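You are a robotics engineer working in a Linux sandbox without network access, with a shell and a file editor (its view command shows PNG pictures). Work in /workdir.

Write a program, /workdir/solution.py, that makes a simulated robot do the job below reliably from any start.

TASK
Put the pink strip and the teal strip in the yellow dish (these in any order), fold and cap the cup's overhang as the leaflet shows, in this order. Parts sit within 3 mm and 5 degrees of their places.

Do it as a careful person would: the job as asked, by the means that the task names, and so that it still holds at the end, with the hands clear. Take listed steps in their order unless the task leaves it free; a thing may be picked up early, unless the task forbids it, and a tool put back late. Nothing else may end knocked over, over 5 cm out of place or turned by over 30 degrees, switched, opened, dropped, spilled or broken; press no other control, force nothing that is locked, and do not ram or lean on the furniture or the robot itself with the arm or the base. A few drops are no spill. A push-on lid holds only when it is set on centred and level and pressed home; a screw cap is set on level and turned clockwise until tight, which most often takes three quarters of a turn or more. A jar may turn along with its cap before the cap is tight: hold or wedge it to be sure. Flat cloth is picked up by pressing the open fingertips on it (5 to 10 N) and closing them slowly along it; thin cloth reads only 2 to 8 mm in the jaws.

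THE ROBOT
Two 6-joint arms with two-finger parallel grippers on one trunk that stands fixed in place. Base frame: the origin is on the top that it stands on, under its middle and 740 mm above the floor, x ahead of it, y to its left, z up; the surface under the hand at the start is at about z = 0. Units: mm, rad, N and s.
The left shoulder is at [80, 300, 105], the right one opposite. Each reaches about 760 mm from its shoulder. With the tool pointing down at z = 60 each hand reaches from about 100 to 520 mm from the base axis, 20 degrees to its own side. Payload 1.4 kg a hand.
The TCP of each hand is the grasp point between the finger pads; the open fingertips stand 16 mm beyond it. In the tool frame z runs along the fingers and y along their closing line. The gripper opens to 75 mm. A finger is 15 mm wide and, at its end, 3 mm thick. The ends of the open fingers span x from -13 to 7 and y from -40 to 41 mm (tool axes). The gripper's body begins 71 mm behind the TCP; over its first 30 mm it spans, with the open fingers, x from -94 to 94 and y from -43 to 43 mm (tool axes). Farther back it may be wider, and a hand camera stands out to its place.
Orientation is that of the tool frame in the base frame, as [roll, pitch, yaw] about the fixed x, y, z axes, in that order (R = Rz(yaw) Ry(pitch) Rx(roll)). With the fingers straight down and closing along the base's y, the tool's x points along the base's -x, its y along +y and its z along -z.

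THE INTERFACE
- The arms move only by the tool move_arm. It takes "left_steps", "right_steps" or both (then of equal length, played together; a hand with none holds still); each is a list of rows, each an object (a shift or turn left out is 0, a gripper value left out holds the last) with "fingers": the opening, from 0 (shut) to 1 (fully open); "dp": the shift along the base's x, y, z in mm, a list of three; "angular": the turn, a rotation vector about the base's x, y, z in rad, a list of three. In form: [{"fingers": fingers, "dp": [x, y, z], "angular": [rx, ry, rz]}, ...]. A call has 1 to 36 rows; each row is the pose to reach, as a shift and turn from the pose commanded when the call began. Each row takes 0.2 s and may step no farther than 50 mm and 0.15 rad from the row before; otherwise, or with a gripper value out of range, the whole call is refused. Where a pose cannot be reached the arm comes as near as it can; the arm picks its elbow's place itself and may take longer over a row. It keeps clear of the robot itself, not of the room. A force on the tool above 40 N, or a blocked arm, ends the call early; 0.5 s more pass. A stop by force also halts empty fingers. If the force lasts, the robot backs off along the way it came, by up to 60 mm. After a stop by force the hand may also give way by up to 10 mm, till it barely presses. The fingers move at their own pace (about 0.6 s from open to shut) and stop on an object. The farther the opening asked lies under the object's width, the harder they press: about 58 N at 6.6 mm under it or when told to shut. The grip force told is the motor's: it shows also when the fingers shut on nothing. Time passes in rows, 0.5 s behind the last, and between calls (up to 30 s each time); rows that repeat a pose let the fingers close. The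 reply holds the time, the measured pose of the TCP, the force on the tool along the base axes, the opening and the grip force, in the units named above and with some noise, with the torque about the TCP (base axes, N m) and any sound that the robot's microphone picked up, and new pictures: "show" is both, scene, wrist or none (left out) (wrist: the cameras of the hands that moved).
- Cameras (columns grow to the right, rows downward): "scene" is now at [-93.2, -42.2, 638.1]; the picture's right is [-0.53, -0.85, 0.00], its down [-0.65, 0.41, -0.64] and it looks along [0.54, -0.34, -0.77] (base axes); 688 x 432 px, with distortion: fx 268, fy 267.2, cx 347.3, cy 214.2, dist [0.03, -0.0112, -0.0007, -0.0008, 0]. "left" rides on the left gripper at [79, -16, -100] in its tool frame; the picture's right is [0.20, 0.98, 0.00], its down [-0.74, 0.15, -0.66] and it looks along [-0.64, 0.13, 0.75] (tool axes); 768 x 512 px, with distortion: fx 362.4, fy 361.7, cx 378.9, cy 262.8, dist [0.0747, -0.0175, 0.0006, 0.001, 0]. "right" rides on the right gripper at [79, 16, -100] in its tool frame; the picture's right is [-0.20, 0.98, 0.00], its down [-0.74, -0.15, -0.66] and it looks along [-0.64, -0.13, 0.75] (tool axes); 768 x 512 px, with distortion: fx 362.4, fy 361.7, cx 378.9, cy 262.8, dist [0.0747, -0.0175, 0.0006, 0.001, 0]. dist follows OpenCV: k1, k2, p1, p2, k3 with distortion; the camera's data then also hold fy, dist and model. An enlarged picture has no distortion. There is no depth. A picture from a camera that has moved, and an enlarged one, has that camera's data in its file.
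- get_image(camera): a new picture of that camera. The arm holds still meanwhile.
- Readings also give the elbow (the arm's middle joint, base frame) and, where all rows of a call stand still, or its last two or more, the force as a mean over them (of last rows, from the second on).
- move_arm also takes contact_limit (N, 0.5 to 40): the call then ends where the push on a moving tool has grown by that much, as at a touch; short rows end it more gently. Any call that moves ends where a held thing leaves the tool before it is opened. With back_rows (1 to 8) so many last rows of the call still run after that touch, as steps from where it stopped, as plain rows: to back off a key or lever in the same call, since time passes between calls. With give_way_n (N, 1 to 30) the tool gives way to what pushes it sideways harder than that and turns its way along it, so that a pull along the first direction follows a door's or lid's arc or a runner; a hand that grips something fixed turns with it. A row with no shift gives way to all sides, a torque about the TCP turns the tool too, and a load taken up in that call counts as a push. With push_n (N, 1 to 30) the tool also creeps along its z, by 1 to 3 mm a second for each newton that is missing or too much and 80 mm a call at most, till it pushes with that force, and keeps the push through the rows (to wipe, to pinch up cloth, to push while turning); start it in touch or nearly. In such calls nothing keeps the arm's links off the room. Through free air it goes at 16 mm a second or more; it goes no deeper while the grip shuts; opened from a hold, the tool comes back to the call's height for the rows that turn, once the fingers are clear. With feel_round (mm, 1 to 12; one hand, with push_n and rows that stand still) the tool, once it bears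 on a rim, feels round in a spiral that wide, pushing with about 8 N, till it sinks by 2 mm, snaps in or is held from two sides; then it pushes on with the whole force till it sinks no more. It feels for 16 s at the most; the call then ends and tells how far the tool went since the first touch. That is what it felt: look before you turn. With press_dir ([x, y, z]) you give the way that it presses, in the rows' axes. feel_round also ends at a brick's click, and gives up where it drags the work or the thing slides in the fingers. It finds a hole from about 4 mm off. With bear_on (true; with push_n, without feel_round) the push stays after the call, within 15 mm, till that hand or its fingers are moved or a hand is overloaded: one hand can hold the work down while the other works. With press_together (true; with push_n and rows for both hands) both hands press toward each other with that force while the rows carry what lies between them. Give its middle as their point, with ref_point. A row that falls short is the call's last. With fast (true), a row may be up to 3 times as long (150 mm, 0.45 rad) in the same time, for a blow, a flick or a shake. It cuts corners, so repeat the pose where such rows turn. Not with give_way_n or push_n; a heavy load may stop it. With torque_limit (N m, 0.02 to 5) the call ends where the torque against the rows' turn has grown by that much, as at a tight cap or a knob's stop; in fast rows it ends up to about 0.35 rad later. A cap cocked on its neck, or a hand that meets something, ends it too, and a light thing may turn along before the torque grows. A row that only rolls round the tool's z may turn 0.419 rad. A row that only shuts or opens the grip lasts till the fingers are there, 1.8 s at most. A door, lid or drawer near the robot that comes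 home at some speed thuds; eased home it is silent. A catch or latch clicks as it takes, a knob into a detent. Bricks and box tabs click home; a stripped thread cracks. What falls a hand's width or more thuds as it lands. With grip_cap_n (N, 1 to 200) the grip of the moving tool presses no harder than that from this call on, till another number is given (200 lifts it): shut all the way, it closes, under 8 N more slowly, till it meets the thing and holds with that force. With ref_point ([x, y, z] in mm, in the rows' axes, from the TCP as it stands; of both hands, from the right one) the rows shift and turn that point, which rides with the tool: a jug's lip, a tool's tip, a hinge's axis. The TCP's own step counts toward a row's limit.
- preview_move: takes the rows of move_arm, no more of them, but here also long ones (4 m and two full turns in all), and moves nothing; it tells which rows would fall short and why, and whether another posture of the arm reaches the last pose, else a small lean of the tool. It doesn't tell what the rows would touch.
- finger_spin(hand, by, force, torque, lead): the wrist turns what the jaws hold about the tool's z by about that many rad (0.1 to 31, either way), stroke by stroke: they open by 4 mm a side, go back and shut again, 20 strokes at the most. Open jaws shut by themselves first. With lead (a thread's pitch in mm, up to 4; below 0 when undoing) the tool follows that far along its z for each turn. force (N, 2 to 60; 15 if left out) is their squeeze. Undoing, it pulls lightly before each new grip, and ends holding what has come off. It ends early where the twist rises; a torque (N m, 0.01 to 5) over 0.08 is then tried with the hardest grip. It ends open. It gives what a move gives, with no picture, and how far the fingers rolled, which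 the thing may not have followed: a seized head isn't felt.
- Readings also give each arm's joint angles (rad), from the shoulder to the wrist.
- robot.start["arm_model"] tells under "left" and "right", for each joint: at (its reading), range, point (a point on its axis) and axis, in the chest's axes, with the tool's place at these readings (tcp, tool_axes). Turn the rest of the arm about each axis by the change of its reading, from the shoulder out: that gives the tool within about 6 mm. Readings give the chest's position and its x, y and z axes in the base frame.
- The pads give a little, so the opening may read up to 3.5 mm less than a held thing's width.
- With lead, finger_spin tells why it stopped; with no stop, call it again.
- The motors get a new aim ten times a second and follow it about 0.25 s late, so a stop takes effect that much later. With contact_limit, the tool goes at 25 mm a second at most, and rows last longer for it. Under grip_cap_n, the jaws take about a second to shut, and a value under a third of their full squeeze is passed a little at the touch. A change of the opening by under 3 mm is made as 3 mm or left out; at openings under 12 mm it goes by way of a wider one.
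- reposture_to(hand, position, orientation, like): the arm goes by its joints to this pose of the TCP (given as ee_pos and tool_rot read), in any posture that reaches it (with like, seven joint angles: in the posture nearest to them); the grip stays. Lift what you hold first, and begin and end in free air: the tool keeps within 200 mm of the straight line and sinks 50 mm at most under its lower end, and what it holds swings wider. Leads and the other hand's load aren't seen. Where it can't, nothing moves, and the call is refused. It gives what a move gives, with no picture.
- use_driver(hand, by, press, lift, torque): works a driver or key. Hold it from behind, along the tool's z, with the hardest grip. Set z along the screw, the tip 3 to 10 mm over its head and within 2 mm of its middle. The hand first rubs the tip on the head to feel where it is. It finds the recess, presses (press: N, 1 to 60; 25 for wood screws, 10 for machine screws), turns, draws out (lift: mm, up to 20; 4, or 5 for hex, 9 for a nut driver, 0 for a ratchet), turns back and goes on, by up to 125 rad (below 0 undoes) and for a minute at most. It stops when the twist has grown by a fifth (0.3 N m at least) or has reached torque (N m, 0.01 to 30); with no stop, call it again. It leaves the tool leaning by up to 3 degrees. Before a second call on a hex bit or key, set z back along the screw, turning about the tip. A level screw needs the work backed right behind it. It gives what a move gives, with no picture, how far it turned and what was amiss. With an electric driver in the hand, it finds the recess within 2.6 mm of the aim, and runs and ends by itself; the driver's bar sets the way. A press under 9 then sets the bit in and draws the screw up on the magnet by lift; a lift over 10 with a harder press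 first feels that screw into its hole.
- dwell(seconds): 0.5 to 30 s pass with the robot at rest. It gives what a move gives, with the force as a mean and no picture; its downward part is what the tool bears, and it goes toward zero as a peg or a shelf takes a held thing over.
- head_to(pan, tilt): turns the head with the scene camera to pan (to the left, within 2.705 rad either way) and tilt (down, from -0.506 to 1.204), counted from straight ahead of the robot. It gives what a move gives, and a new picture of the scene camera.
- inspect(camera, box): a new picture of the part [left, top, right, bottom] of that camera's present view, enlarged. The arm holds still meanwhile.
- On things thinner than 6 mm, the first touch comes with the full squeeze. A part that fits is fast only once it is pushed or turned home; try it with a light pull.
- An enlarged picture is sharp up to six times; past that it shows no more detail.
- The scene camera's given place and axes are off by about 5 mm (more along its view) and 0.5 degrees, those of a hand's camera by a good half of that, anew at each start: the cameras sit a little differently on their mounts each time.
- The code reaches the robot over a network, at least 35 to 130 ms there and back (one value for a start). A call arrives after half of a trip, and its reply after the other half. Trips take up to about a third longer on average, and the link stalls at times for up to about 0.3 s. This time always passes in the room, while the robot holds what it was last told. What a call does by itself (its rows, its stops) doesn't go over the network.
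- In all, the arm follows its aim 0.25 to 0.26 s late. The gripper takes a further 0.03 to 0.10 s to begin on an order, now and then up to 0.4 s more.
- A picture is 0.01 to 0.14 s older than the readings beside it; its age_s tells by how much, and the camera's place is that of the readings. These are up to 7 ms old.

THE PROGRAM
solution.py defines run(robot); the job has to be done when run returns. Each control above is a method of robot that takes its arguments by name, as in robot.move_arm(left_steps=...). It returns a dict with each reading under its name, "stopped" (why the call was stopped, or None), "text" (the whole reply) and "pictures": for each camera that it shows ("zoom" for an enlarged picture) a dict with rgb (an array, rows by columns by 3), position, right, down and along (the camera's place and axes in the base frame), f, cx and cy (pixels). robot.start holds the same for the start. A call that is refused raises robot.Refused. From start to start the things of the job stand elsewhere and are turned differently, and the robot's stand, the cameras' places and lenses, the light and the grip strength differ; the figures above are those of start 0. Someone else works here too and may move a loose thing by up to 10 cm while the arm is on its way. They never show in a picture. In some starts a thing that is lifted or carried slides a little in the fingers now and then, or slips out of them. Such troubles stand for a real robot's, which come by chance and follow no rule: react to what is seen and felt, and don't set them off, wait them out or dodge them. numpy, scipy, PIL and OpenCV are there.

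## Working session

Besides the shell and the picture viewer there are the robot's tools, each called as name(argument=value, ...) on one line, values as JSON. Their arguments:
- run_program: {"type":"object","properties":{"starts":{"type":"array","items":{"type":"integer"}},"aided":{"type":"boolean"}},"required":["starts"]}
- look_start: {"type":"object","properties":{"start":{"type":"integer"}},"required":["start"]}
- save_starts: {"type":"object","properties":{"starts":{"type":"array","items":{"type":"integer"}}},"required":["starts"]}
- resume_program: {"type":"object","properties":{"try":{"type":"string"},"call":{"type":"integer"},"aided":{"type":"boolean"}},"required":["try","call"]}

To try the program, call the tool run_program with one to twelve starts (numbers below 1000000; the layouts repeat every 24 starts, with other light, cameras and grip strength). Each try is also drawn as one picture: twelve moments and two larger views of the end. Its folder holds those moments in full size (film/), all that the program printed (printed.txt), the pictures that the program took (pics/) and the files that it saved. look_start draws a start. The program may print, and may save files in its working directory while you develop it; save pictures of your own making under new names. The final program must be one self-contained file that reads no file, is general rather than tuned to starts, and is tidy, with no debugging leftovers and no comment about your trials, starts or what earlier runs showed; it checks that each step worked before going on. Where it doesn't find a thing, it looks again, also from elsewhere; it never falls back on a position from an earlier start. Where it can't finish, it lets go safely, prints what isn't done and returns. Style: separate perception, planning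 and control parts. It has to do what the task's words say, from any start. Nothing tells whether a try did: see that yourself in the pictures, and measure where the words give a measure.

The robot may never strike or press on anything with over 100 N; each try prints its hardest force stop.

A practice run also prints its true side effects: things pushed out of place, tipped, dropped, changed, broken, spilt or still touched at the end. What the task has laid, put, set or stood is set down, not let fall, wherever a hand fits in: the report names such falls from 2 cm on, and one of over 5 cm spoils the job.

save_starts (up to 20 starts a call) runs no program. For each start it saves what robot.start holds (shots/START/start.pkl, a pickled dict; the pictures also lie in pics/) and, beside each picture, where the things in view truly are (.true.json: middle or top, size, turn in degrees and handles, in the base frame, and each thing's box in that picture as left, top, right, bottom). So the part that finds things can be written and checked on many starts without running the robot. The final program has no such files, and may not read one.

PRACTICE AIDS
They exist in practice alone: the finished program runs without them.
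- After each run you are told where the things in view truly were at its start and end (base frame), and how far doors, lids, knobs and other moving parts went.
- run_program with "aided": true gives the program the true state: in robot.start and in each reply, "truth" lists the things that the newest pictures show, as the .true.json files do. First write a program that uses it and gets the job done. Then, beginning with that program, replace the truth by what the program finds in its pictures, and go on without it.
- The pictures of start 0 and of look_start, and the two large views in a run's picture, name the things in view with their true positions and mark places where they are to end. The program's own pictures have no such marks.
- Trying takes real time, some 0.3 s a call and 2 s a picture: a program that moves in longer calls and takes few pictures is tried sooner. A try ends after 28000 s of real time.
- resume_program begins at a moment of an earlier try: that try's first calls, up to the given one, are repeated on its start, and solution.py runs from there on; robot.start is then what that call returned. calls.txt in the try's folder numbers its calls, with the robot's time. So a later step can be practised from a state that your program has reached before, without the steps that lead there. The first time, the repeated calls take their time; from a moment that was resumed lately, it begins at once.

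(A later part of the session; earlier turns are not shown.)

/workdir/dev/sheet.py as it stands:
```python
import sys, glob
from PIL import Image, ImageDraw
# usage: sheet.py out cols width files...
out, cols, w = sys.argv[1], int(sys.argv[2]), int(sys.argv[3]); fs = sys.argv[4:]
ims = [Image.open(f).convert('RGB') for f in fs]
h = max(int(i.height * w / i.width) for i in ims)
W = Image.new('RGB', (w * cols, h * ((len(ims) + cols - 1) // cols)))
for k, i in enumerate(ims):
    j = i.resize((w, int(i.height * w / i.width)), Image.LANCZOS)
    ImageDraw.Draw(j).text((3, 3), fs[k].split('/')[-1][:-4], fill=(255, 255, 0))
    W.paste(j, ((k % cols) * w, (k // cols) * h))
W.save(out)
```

run_program(starts=[27,32,41,42,45,29,25,47], aided=true)

```text
start 27: the program ran to its end; ended at 35 s after 24 calls; force stops 0; side effects: none; picture: runs/015_start27/film.png
truly, at the start (base frame, mm): pink strip middle [226.0, -212.0, 84.0], turned -3.0 degrees; dish top [749.0, -147.0, 12.0], turned -23.0 degrees; teal strip middle [232.0, -180.0, 82.0], turned -169.0 degrees; purple cup peg middle [471.0, -140.0, 91.0], turned 114.0 degrees; slim cup middle [223.0, -199.0, 50.0], turned -86.0 degrees; gold foot cap middle [749.0, -289.0, 14.0], turned -146.0 degrees; fifth vinyl tab middle [311.0, -203.0, 73.0], turned to -4.0 degrees (shut 90.0, open 0.0); fourth vinyl tab middle [310.0, -184.0, 73.0], turned to -4.0 degrees (shut 90.0, open 0.0); leaflet middle [391.0, 144.0, 133.0], turned 14.0 degrees; first vinyl tab middle [310.0, -184.0, 27.0], turned to -4.0 degrees (shut 90.0, open 0.0); wooden cup rest middle [228.0, -199.0, 23.0], turned 4.0 degrees; small pine board middle [731.0, -189.0, 4.0], turned -23.0 degrees; yellow dish middle [749.0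, -147.0, 23.0], turned -23.0 degrees
truly, at the end (base frame, mm): pink strip middle [226.0, -212.0, 84.0], turned -3.0 degrees; dish top [749.0, -147.0, 12.0], turned -23.0 degrees; teal strip middle [232.0, -180.0, 82.0], turned -169.0 degrees; purple cup peg middle [471.0, -140.0, 91.0], turned 114.0 degrees; slim cup middle [223.0, -199.0, 50.0], turned -86.0 degrees; gold foot cap middle [749.0, -289.0, 14.0], turned -146.0 degrees; fifth vinyl tab middle [311.0, -203.0, 73.0], turned to -4.0 degrees (shut 90.0, open 0.0); sixth vinyl tab middle [312.0, -216.0, 60.0], turned to -4.0 degrees (shut 90.0, open 0.0); third vinyl tab middle [309.0, -170.0, 60.0], turned to -4.0 degrees (shut 90.0, open 0.0); wooden cup rest middle [228.0, -199.0, 23.0], turned 4.0 degrees; leaflet middle [391.0, 144.0, 133.0], turned 14.0 degrees
truly, parts that move: fifth vinyl tab turns from 90 (shut) to 0 (open) degrees: -4 at the start, -4 to -4 on the way, -4 at the end; fourth vinyl tab turns from 90 (shut) to 0 (open) degrees: -4 at the start, -4 to -4 on the way, -4 at the end; first vinyl tab turns from 90 (shut) to 0 (open) degrees: -4 at the start, -4 to -4 on the way, -4 at the end; sixth vinyl tab turns from 90 (shut) to 0 (open) degrees: -4 at the start, -4 to -4 on the way, -4 at the end; third vinyl tab turns from 90 (shut) to 0 (open) degrees: -4 at the start, -4 to -4 on the way, -4 at the end

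start 32: the program ran to its end; ended at 43 s after 24 calls; force stops 0; side effects: none; picture: runs/015_start32/film.png
truly, at the start (base frame, mm): pink strip middle [291.0, -223.0, 84.0], turned 8.0 degrees; dish top [773.0, -134.0, 12.0], turned -2.0 degrees; purple cup peg middle [526.0, -152.0, 91.0], turned -42.0 degrees; slim cup middle [285.0, -211.0, 50.0], turned -75.0 degrees; gold foot cap middle [804.0, -261.0, 14.0], turned -18.0 degrees; sixth vinyl tab middle [376.0, -211.0, 60.0], turned to -4.0 degrees (shut 90.0, open 0.0); fifth vinyl tab middle [372.0, -198.0, 73.0], turned to -4.0 degrees (shut 90.0, open 0.0); seventh vinyl tab middle [376.0, -211.0, 41.0], turned to -4.0 degrees (shut 90.0, open 0.0); fourth vinyl tab middle [367.0, -179.0, 73.0], turned to -4.0 degrees (shut 90.0, open 0.0); third vinyl tab middle [364.0, -166.0, 60.0], turned to -4.0 degrees (shut 90.0, open 0.0); leaflet middle [437.0, 141.0, 133.0], turned -3.0 degrees; wooden cup rest middle [290.0, -209.0, 23.0], turned 15.0 degrees; small pine board middle [771.0, -180.0, 4.0], turned -2.0 degrees; yellow dish middle [773.0, -134.0, 23.0], turned -2.0 degrees
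truly, at the end (base frame, mm): pink strip middle [291.0, -223.0, 84.0], turned 8.0 degrees; dish top [773.0, -134.0, 12.0], turned -2.0 degrees; teal strip middle [290.0, -191.0, 82.0], turned -159.0 degrees; purple cup peg middle [526.0, -152.0, 91.0], turned -42.0 degrees; slim cup middle [285.0, -211.0, 50.0], turned -75.0 degrees; gold foot cap middle [804.0, -261.0, 14.0], turned -18.0 degrees; fourth vinyl tab middle [367.0, -179.0, 73.0], turned to -4.0 degrees (shut 90.0, open 0.0); fifth vinyl tab middle [372.0, -198.0, 73.0], turned to -4.0 degrees (shut 90.0, open 0.0); third vinyl tab middle [364.0, -166.0, 60.0], turned to -4.0 degrees (shut 90.0, open 0.0); sixth vinyl tab middle [376.0, -211.0, 60.0], turned to -4.0 degrees (shut 90.0, open 0.0); wooden cup rest middle [290.0, -209.0, 23.0], turned 15.0 degrees; leaflet middle [437.0, 141.0, 133.0], turned -3.0 degrees
truly, parts that move: sixth vinyl tab turns from 90 (shut) to 0 (open) degrees: -4 at the start, -4 to -4 on the way, -4 at the end; fifth vinyl tab turns from 90 (shut) to 0 (open) degrees: -4 at the start, -4 to -4 on the way, -4 at the end; seventh vinyl tab turns from 90 (shut) to 0 (open) degrees: -4 at the start, -4 to -4 on the way, -4 at the end; fourth vinyl tab turns from 90 (shut) to 0 (open) degrees: -4 at the start, -4 to -4 on the way, -4 at the end; third vinyl tab turns from 90 (shut) to 0 (open) degrees: -4 at the start, -4 to -4 on the way, -4 at the end; second vinyl tab turns from 90 (shut) to 0 (open) degrees: -4 at the start, -4 to -4 on the way, -4 at the end; eighth vinyl tab turns from 90 (shut) to 0 (open) degrees: -4 at the start, -4 to -4 on the way, -4 at the end; first vinyl tab turns from 90 (shut) to 0 (open) degrees: -4 at the start, -4 to -4 on the way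, -4 at the end

start 41: the program ran to its end; ended at 36 s after 23 calls; force stops 1, the hardest at 40 N; side effects: none; picture: runs/015_start41/film.png
truly, at the start (base frame, mm): pink strip middle [214.0, -159.0, 84.0], turned -33.0 degrees; dish top [686.0, -109.0, 12.0], turned 1.0 degrees; teal strip middle [234.0, -135.0, 82.0], turned 161.0 degrees; purple cup peg middle [478.0, -127.0, 91.0], turned -56.0 degrees; slim cup middle [217.0, -146.0, 50.0], turned -116.0 degrees; gold foot cap middle [780.0, -254.0, 13.0], turned 178.0 degrees; leaflet middle [464.0, 115.0, 133.0], turned -2.0 degrees; wooden cup rest middle [222.0, -149.0, 23.0], turned -26.0 degrees; small pine board middle [687.0, -155.0, 4.0], turned 1.0 degrees; yellow dish middle [686.0, -109.0, 23.0], turned 1.0 degrees
truly, at the end (base frame, mm): pink strip middle [214.0, -159.0, 84.0], turned -33.0 degrees; dish top [686.0, -109.0, 12.0], turned 1.0 degrees; teal strip middle [234.0, -135.0, 82.0], turned 161.0 degrees; purple cup peg middle [478.0, -127.0, 91.0], turned -56.0 degrees; slim cup middle [217.0, -146.0, 50.0], turned -116.0 degrees; fifth vinyl tab middle [292.0, -193.0, 73.0], turned to -4.0 degrees (shut 90.0, open 0.0); fourth vinyl tab middle [300.0, -176.0, 73.0], turned to -4.0 degrees (shut 90.0, open 0.0); sixth vinyl tab middle [286.0, -206.0, 60.0], turned to -4.0 degrees (shut 90.0, open 0.0); third vinyl tab middle [306.0, -164.0, 60.0], turned to -4.0 degrees (shut 90.0, open 0.0); wooden cup rest middle [222.0, -149.0, 23.0], turned -26.0 degrees; leaflet middle [464.0, 115.0, 133.0], turned -2.0 degrees
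truly, parts that move: fifth vinyl tab turns from 90 (shut) to 0 (open) degrees: -4 at the start, -4 to -4 on the way, -4 at the end; fourth vinyl tab turns from 90 (shut) to 0 (open) degrees: -4 at the start, -4 to -4 on the way, -4 at the end; sixth vinyl tab turns from 90 (shut) to 0 (open) degrees: -4 at the start, -4 to -4 on the way, -4 at the end; third vinyl tab turns from 90 (shut) to 0 (open) degrees: -4 at the start, -4 to -4 on the way, -4 at the end; seventh vinyl tab turns from 90 (shut) to 0 (open) degrees: -4 at the start, -4 to -4 on the way, -4 at the end; second vinyl tab turns from 90 (shut) to 0 (open) degrees: -4 at the start, -4 to -4 on the way, -4 at the end

start 42: the program ran to its end; ended at 43 s after 25 calls; force stops 0; side effects: none; picture: runs/015_start42/film.png
truly, at the start (base frame, mm): pink strip middle [240.0, -224.0, 84.0], turned -15.0 degrees; dish top [660.0, -110.0, 12.0], turned 98.0 degrees; teal strip middle [252.0, -194.0, 82.0], turned 178.0 degrees; purple cup peg middle [474.0, -175.0, 91.0], turned -46.0 degrees; slim cup middle [239.0, -210.0, 50.0], turned -98.0 degrees; gold foot cap middle [606.0, -292.0, 11.0], turned 98.0 degrees; fifth vinyl tab middle [324.0, -233.0, 73.0], turned to -4.0 degrees (shut 90.0, open 0.0); fourth vinyl tab middle [327.0, -214.0, 73.0], turned to -4.0 degrees (shut 90.0, open 0.0); wooden cup rest middle [244.0, -211.0, 23.0], turned -8.0 degrees; leaflet middle [535.0, 121.0, 133.0], turned 1.0 degrees; yellow dish middle [660.0, -110.0, 23.0], turned 98.0 degrees; small pine board middle [690.0, -162.0, 4.0], turned 0.0 degrees
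truly, at the end (base frame, mm): pink strip middle [240.0, -224.0, 84.0], turned -15.0 degrees; teal strip middle [252.0, -194.0, 82.0], turned 178.0 degrees; purple cup peg middle [474.0, -175.0, 91.0], turned -46.0 degrees; slim cup middle [239.0, -210.0, 50.0], turned -98.0 degrees; fourth vinyl tab middle [327.0, -214.0, 73.0], turned to -4.0 degrees (shut 90.0, open 0.0); third vinyl tab middle [329.0, -200.0, 60.0], turned to -4.0 degrees (shut 90.0, open 0.0); fifth vinyl tab middle [324.0, -233.0, 73.0], turned to -4.0 degrees (shut 90.0, open 0.0); sixth vinyl tab middle [322.0, -246.0, 60.0], turned to -4.0 degrees (shut 90.0, open 0.0); wooden cup rest middle [244.0, -211.0, 23.0], turned -8.0 degrees; leaflet middle [535.0, 121.0, 133.0], turned 1.0 degrees; yellow dish middle [660.0, -110.0, 23.0], turned 98.0 degrees
truly, parts that move: fifth vinyl tab turns from 90 (shut) to 0 (open) degrees: -4 at the start, -4 to -4 on the way, -4 at the end; fourth vinyl tab turns from 90 (shut) to 0 (open) degrees: -4 at the start, -4 to -4 on the way, -4 at the end; third vinyl tab turns from 90 (shut) to 0 (open) degrees: -4 at the start, -4 to -4 on the way, -4 at the end; sixth vinyl tab turns from 90 (shut) to 0 (open) degrees: -4 at the start, -4 to -4 on the way, -4 at the end; seventh vinyl tab turns from 90 (shut) to 0 (open) degrees: -4 at the start, -4 to -4 on the way, -4 at the end; second vinyl tab turns from 90 (shut) to 0 (open) degrees: -4 at the start, -4 to -4 on the way, -4 at the end; eighth vinyl tab turns from 90 (shut) to 0 (open) degrees: -4 at the start, -4 to -4 on the way, -4 at the end; first vinyl tab turns from 90 (shut) to 0 (open) degrees: -4 at the start, -4 to -4 on the way, -4 at the end

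start 45: the program ran to its end; ended at 35 s after 24 calls; force stops 0; side effects: none; picture: runs/015_start45/film.png
truly, at the start (base frame, mm): pink strip middle [258.0, -209.0, 84.0], turned -44.0 degrees; dish top [788.0, -142.0, 12.0], turned -28.0 degrees; purple cup peg middle [518.0, -70.0, 91.0], turned -21.0 degrees; slim cup middle [264.0, -197.0, 50.0], turned -127.0 degrees; gold foot cap middle [684.0, -246.0, 14.0], turned 158.0 degrees; fourth vinyl tab middle [340.0, -242.0, 73.0], turned to -4.0 degrees (shut 90.0, open 0.0); fifth vinyl tab middle [328.0, -257.0, 73.0], turned to -4.0 degrees (shut 90.0, open 0.0); third vinyl tab middle [348.0, -231.0, 60.0], turned to -4.0 degrees (shut 90.0, open 0.0); sixth vinyl tab middle [320.0, -268.0, 60.0], turned to -4.0 degrees (shut 90.0, open 0.0); second vinyl tab middle [348.0, -231.0, 41.0], turned to -4.0 degrees (shut 90.0, open 0.0); leaflet middle [480.0, 143.0, 133.0], turned 5.0 degrees; wooden cup rest middle [268.0, -200.0, 23.0], turned -37.0 degrees; small pine board middle [766.0, -183.0, 4.0], turned -28.0 degrees; yellow dish middle [788.0, -142.0, 23.0], turned -28.0 degrees
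truly, at the end (base frame, mm): pink strip middle [258.0, -209.0, 84.0], turned -44.0 degrees; dish top [788.0, -142.0, 12.0], turned -28.0 degrees; teal strip middle [283.0, -189.0, 82.0], turned 150.0 degrees; purple cup peg middle [518.0, -70.0, 91.0], turned -21.0 degrees; slim cup middle [264.0, -197.0, 50.0], turned -127.0 degrees; gold foot cap middle [684.0, -246.0, 14.0], turned 158.0 degrees; fifth vinyl tab middle [328.0, -257.0, 73.0], turned to -4.0 degrees (shut 90.0, open 0.0); fourth vinyl tab middle [340.0, -242.0, 73.0], turned to -4.0 degrees (shut 90.0, open 0.0); sixth vinyl tab middle [320.0, -268.0, 60.0], turned to -4.0 degrees (shut 90.0, open 0.0); third vinyl tab middle [348.0, -231.0, 60.0], turned to -4.0 degrees (shut 90.0, open 0.0); wooden cup rest middle [268.0, -200.0, 23.0], turned -37.0 degrees; leaflet middle [480.0, 143.0, 133.0], turned 5.0 degrees
truly, parts that move: fourth vinyl tab turns from 90 (shut) to 0 (open) degrees: -4 at the start, -4 to -4 on the way, -4 at the end; fifth vinyl tab turns from 90 (shut) to 0 (open) degrees: -4 at the start, -4 to -4 on the way, -4 at the end; third vinyl tab turns from 90 (shut) to 0 (open) degrees: -4 at the start, -4 to -4 on the way, -4 at the end; sixth vinyl tab turns from 90 (shut) to 0 (open) degrees: -4 at the start, -4 to -4 on the way, -4 at the end; second vinyl tab turns from 90 (shut) to 0 (open) degrees: -4 at the start, -4 to -4 on the way, -4 at the end

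start 29: the program ran to its end; ended at 34 s after 24 calls; force stops 0; side effects: none; picture: runs/015_start29/film.png
truly, at the start (base frame, mm): pink strip middle [298.0, -219.0, 84.0], turned -16.0 degrees; dish top [741.0, -153.0, 12.0], turned -26.0 degrees; teal strip middle [311.0, -190.0, 82.0], turned 178.0 degrees; purple cup peg middle [492.0, -62.0, 91.0], turned -92.0 degrees; slim cup middle [298.0, -206.0, 50.0], turned -99.0 degrees; gold foot cap middle [615.0, -261.0, 14.0], turned 116.0 degrees; fifth vinyl tab middle [383.0, -229.0, 73.0], turned to -4.0 degrees (shut 90.0, open 0.0); sixth vinyl tab middle [381.0, -243.0, 60.0], turned to -4.0 degrees (shut 90.0, open 0.0); fourth vinyl tab middle [386.0, -210.0, 73.0], turned to -4.0 degrees (shut 90.0, open 0.0); seventh vinyl tab middle [381.0, -243.0, 41.0], turned to -4.0 degrees (shut 90.0, open 0.0); third vinyl tab middle [388.0, -197.0, 60.0], turned to -4.0 degrees (shut 90.0, open 0.0); wooden cup rest middle [303.0, -207.0, 23.0], turned -9.0 degrees; leaflet middle [442.0, 121.0, 133.0], turned 0.0 degrees; small pine board middle [721.0, -195.0, 4.0], turned -26.0 degrees; yellow dish middle [741.0, -153.0, 23.0], turned -26.0 degrees
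truly, at the end (base frame, mm): pink strip middle [298.0, -219.0, 84.0], turned -16.0 degrees; dish top [741.0, -153.0, 12.0], turned -26.0 degrees; teal strip middle [311.0, -190.0, 82.0], turned 178.0 degrees; purple cup peg middle [492.0, -62.0, 91.0], turned -92.0 degrees; slim cup middle [298.0, -206.0, 50.0], turned -99.0 degrees; gold foot cap middle [615.0, -261.0, 14.0], turned 116.0 degrees; fifth vinyl tab middle [383.0, -229.0, 73.0], turned to -4.0 degrees (shut 90.0, open 0.0); sixth vinyl tab middle [381.0, -243.0, 60.0], turned to -4.0 degrees (shut 90.0, open 0.0); third vinyl tab middle [388.0, -197.0, 60.0], turned to -4.0 degrees (shut 90.0, open 0.0); wooden cup rest middle [303.0, -207.0, 23.0], turned -9.0 degrees; leaflet middle [442.0, 121.0, 133.0], turned 0.0 degrees; small pine board middle [721.0, -195.0, 4.0], turned -26.0 degrees; yellow dish middle [741.0, -153.0, 23.0], turned -26.0 degrees
truly, parts that move: fifth vinyl tab turns from 90 (shut) to 0 (open) degrees: -4 at the start, -4 to -4 on the way, -4 at the end; sixth vinyl tab turns from 90 (shut) to 0 (open) degrees: -4 at the start, -4 to -4 on the way, -4 at the end; fourth vinyl tab turns from 90 (shut) to 0 (open) degrees: -4 at the start, -4 to -4 on the way, -4 at the end; seventh vinyl tab turns from 90 (shut) to 0 (open) degrees: -4 at the start, -4 to -4 on the way, -4 at the end; third vinyl tab turns from 90 (shut) to 0 (open) degrees: -4 at the start, -4 to -4 on the way, -4 at the end; second vinyl tab turns from 90 (shut) to 0 (open) degrees: -4 at the start, -4 to -4 on the way, -4 at the end; first vinyl tab turns from 90 (shut) to 0 (open) degrees: -4 at the start, -4 to -4 on the way, -4 at the end

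start 25: the program ran to its end; ended at 35 s after 24 calls; force stops 0; side effects: none; picture: runs/015_start25/film.png
truly, at the start (base frame, mm): pink strip middle [212.0, -198.0, 84.0], turned -10.0 degrees; dish top [656.0, -134.0, 12.0], turned 23.0 degrees; teal strip middle [222.0, -167.0, 82.0], turned -176.0 degrees; purple cup peg middle [455.0, -161.0, 91.0], turned -88.0 degrees; slim cup middle [210.0, -185.0, 50.0], turned -93.0 degrees; gold foot cap middle [709.0, -284.0, 14.0], turned 63.0 degrees; fourth vinyl tab middle [299.0, -180.0, 73.0], turned to -4.0 degrees (shut 90.0, open 0.0); leaflet middle [504.0, 175.0, 133.0], turned 8.0 degrees; wooden cup rest middle [216.0, -185.0, 23.0], turned -3.0 degrees; yellow dish middle [656.0, -134.0, 23.0], turned 23.0 degrees; small pine board middle [685.0, -170.0, 4.0], turned 7.0 degrees
truly, at the end (base frame, mm): pink strip middle [212.0, -198.0, 84.0], turned -10.0 degrees; dish top [656.0, -134.0, 12.0], turned 23.0 degrees; teal strip middle [222.0, -167.0, 82.0], turned -176.0 degrees; purple cup peg middle [455.0, -161.0, 91.0], turned -88.0 degrees; slim cup middle [210.0, -185.0, 50.0], turned -93.0 degrees; gold foot cap middle [709.0, -284.0, 14.0], turned 63.0 degrees; fifth vinyl tab middle [298.0, -199.0, 73.0], turned to -4.0 degrees (shut 90.0, open 0.0); fourth vinyl tab middle [299.0, -180.0, 73.0], turned to -4.0 degrees (shut 90.0, open 0.0); sixth vinyl tab middle [297.0, -213.0, 60.0], turned to -4.0 degrees (shut 90.0, open 0.0); wooden cup rest middle [216.0, -185.0, 23.0], turned -3.0 degrees; leaflet middle [504.0, 175.0, 133.0], turned 8.0 degrees; yellow dish middle [656.0, -134.0, 23.0], turned 23.0 degrees
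truly, parts that move: fourth vinyl tab turns from 90 (shut) to 0 (open) degrees: -4 at the start, -4 to -4 on the way, -4 at the end; fifth vinyl tab turns from 90 (shut) to 0 (open) degrees: -4 at the start, -4 to -4 on the way, -4 at the end; third vinyl tab turns from 90 (shut) to 0 (open) degrees: -4 at the start, -4 to -4 on the way, -4 at the end; second vinyl tab turns from 90 (shut) to 0 (open) degrees: -4 at the start, -4 to -4 on the way, -4 at the end; sixth vinyl tab turns from 90 (shut) to 0 (open) degrees: -4 at the start, -4 to -4 on the way, -4 at the end

start 47: the program ran to its end; ended at 35 s after 24 calls; force stops 0; side effects: none; picture: runs/015_start47/film.png
truly, at the start (base frame, mm): pink strip middle [228.0, -177.0, 84.0], turned 3.0 degrees; teal strip middle [230.0, -145.0, 82.0], turned -164.0 degrees; purple cup peg middle [483.0, -79.0, 91.0], turned 5.0 degrees; slim cup middle [223.0, -165.0, 50.0], turned -80.0 degrees; gold foot cap middle [749.0, -277.0, 14.0], turned -71.0 degrees; sixth vinyl tab middle [314.0, -173.0, 60.0], turned to -4.0 degrees (shut 90.0, open 0.0); leaflet middle [458.0, 157.0, 133.0], turned 12.0 degrees; fifth vinyl tab middle [312.0, -159.0, 73.0], turned to -4.0 degrees (shut 90.0, open 0.0); seventh vinyl tab middle [314.0, -173.0, 41.0], turned to -4.0 degrees (shut 90.0, open 0.0); wooden cup rest middle [229.0, -164.0, 23.0], turned 10.0 degrees; small pine board middle [739.0, -158.0, 4.0], turned -22.0 degrees; yellow dish middle [756.0, -115.0, 23.0], turned -22.0 degrees
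truly, at the end (base frame, mm): pink strip middle [228.0, -177.0, 84.0], turned 3.0 degrees; teal strip middle [230.0, -145.0, 82.0], turned -164.0 degrees; purple cup peg middle [483.0, -79.0, 91.0], turned 5.0 degrees; slim cup middle [223.0, -165.0, 50.0], turned -80.0 degrees; gold foot cap middle [749.0, -277.0, 14.0], turned -71.0 degrees; fifth vinyl tab middle [312.0, -159.0, 73.0], turned to -4.0 degrees (shut 90.0, open 0.0); sixth vinyl tab middle [314.0, -173.0, 60.0], turned to -4.0 degrees (shut 90.0, open 0.0); third vinyl tab middle [306.0, -127.0, 60.0], turned to -4.0 degrees (shut 90.0, open 0.0); seventh vinyl tab middle [314.0, -173.0, 41.0], turned to -4.0 degrees (shut 90.0, open 0.0); wooden cup rest middle [229.0, -164.0, 23.0], turned 10.0 degrees; leaflet middle [458.0, 157.0, 133.0], turned 12.0 degrees
truly, parts that move: sixth vinyl tab turns from 90 (shut) to 0 (open) degrees: -4 at the start, -4 to -4 on the way, -4 at the end; fifth vinyl tab turns from 90 (shut) to 0 (open) degrees: -4 at the start, -4 to -4 on the way, -4 at the end; seventh vinyl tab turns from 90 (shut) to 0 (open) degrees: -4 at the start, -4 to -4 on the way, -4 at the end; fourth vinyl tab turns from 90 (shut) to 0 (open) degrees: -4 at the start, -4 to -4 on the way, -4 at the end; third vinyl tab turns from 90 (shut) to 0 (open) degrees: -4 at the start, -4 to -4 on the way, -4 at the end; second vinyl tab turns from 90 (shut) to 0 (open) degrees: -4 at the start, -4 to -4 on the way, -4 at the end; first vinyl tab turns from 90 (shut) to 0 (open) degrees: -4 at the start, -4 to -4 on the way, -4 at the end
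```

```bash
cd /workdir; cut -c1-260 runs/015_start41/log.txt; grep -h -E "survey|None|reach|stop" runs/015_start*/log.txt | cut -c1-200 | sort | uniq -c | sort -rn | grep -v "survey [46]" | head; python3 dev/sheet.py view/a.png 4 390 $(ls runs/015_start41/pics/*right.png)
```

```text
['rest', 'cup', 'pink', 'teal', 'peg', 'dish', 'cap']
   #1 t1 rows 3 p [ 400.  -299.   189.7] w 75.0 F [-2.  1. -1.] 
   #2 t2 rows 3 p [ 398.7 -299.4  249. ] w 75.0 F [-2.  0. -4.] 
   #3 t4 rows 3 p [ 399.8 -298.4  299.5] w 75.0 F [-1.  0. -4.] 
survey 230 None
survey 450 (array([ 346.1, -212.3,  272.4]), array([-2. , -1.9, 78.9, 83.4, 66.8, 52.1]))
   #5 t8 rows 16 p [ 346.8 -212.7  271.7] w 0.0 F [ 2. -0.  2.] 
survey 680 (array([ 500.3, -272.5,  264.3]), array([-12.8,  19.4,  64.5,  64.9,  55.7,  57. ]))
   #7 t11 rows 11 p [ 499.5 -272.4  264.7] w 0.0 F [ 0. -1.  0.] 
cap (array([ 662.1, -307.3,  137.8]), array([-12. ,  63.7,  19.5,  61.8,  59.6,  64.1]))
   #9 t15 rows 13 p [ 661.6 -306.7  136.6] w 75.0 F [-1. -0. -2.] 
cap (array([ 719.8, -244.8,   72.6]), array([  9.6,  55.6,  52. ,  27.5,  94.2, -95.8]))
   #11 t16 rows 36 p [ 657.1 -301.9  112. ] w 0.0 F [-17.   3. -10.] stops so far: 1, the hardest at 40 N | stopped in row 4 (right hand): the force on the tool passed its limit at 40 N (the readings are from after the stop); the commanded pose is now the meas
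dish (array([ 561.7, -122.1,  180.8]), array([15.8, 46.9, 29.1, 74. , 89.4, 49. ]))
   #12 t20 rows 13 p [ 560.7 -121.1  186.3] w 0.0 F [10.  2.  4.] stops so far: 1, the hardest at 40 N
peg (array([ 414.3, -188.1,  248.8]), array([ 4.6, 15.3, 63.2, 80.4, 68.2, 31.3]))
   #14 t23 rows 11 p [ 414.2 -188.7  248.6] w 75.0 F [5. 0. 4.] stops so far: 1, the hardest at 40 N
cup (array([ 177. , -165.8,  208.3]), array([ 31.5, -31.2, 109.7,  86.9,  86.7,  87.7]))
   #16 t27 rows 15 p [ 177.  -165.4  209.2] w 0.0 F [1. 0. 1.] stops so far: 1, the hardest at 40 N
teal (array([ 278.7, -171. ,  158.9]), array([ 20.6,  -4.9, 101.6,  83.3,  90. ,  92.8]))
   #18 t30 rows 9 p [ 277.9 -171.   157.8] w 25.0 F [-2.  0. -1.] stops so far: 1, the hardest at 40 N
pink (array([ 168.9, -137.1,  165.7]), array([ 43.3, -15.9, 108.9,  87. ,  90. ,  84. ]))
   #20 t33 rows 10 p [ 171.2 -137.2  167. ] w 25.0 F [ 2.  0. -0.] stops so far: 1, the hardest at 40 N
cup (array([ 249. , -162.4,  132.3]), array([22.8,  8.1, 98.4, 85.3, 80.7, 37.7]))
   #22 t36 rows 9 p [ 247.7 -163.5  131.8] w 74.8 F [-4. -1. -1.] stops so far: 1, the hardest at 40 N
      8 survey 230 None
      1    #22 t36 rows 9 p [ 247.7 -163.5  131.8] w 74.8 F [-4. -1. -1.] stops so far: 1, the hardest at 40 N
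      1    #20 t33 rows 10 p [ 171.2 -137.2  167. ] w 25.0 F [ 2.  0. -0.] stops so far: 1, the hardest at 40 N
      1    #18 t30 rows 9 p [ 277.9 -171.   157.8] w 25.0 F [-2.  0. -1.] stops so far: 1, the hardest at 40 N
      1    #16 t27 rows 15 p [ 177.  -165.4  209.2] w 0.0 F [1. 0. 1.] stops so far: 1, the hardest at 40 N
      1    #14 t23 rows 11 p [ 414.2 -188.7  248.6] w 75.0 F [5. 0. 4.] stops so far: 1, the hardest at 40 N
      1    #12 t20 rows 13 p [ 560.7 -121.1  186.3] w 0.0 F [10.  2.  4.] stops so far: 1, the hardest at 40 N
      1    #11 t16 rows 36 p [ 657.1 -301.9  112. ] w 0.0 F [-17.   3. -10.] stops so far: 1, the hardest at 40 N | stopped in row 4 (right hand): the force on the tool passed its limit at 40 N (the readings 
```

View /workdir/view/a.png

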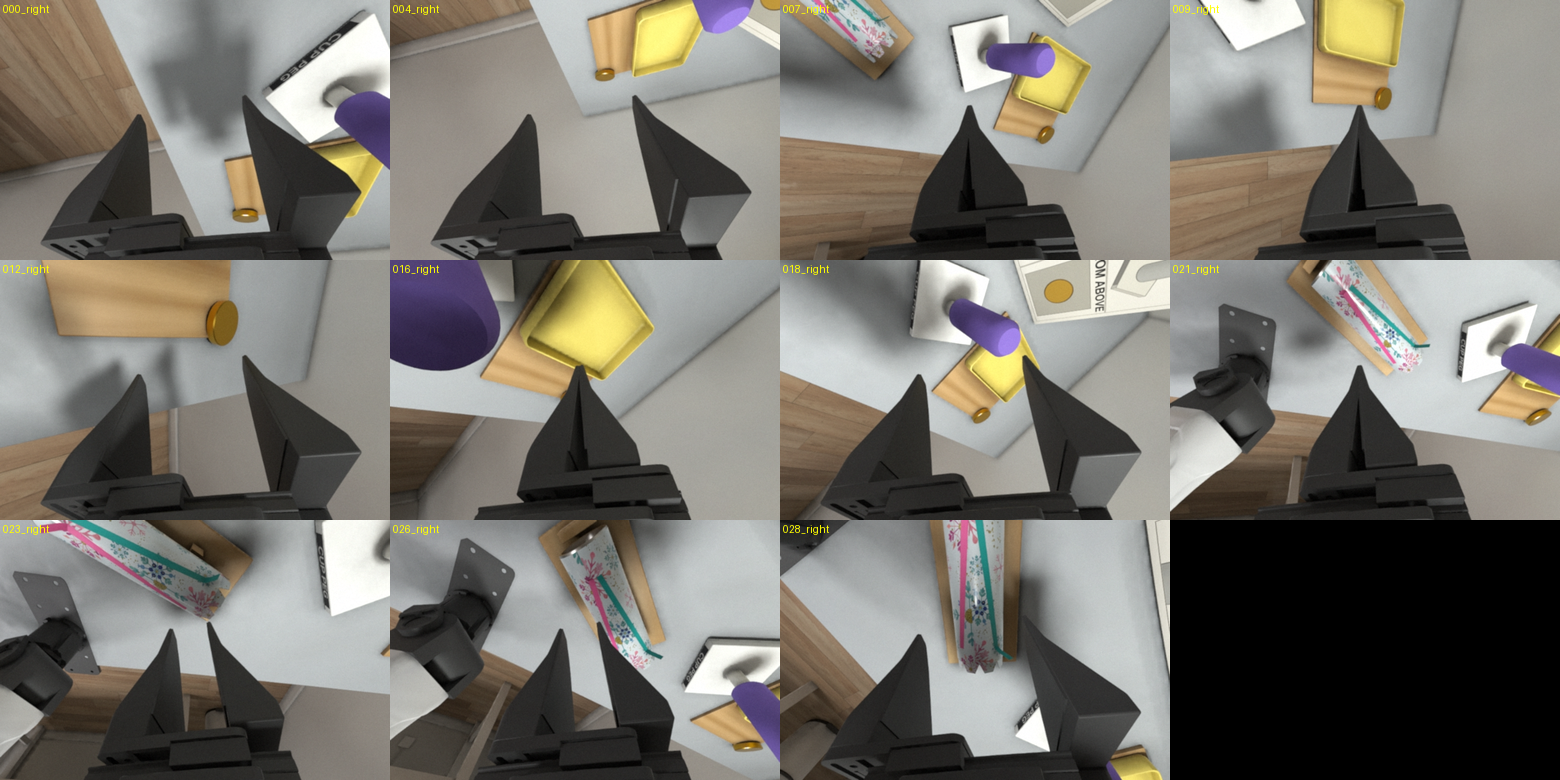

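```bash
cd /workdir; ls; wc -l src/*.py dev/*.py
```

```text
__pycache__
build.sh
dev
exp
pics
runs
shots
solution.py
src
start0
view
  121 src/a_geom.py
  100 src/b_kin.py
   82 src/c_shapes.py
  101 src/d_vision.py
  155 src/e_belief.py
  102 src/g_plan.py
  102 src/h_control.py
   36 dev/bundle0.py
   67 dev/explib.py
   26 dev/fake.py
   34 dev/hooks.py
   96 dev/p0.py
   12 dev/sheet.py
   15 dev/v0.py
 1049 total
```

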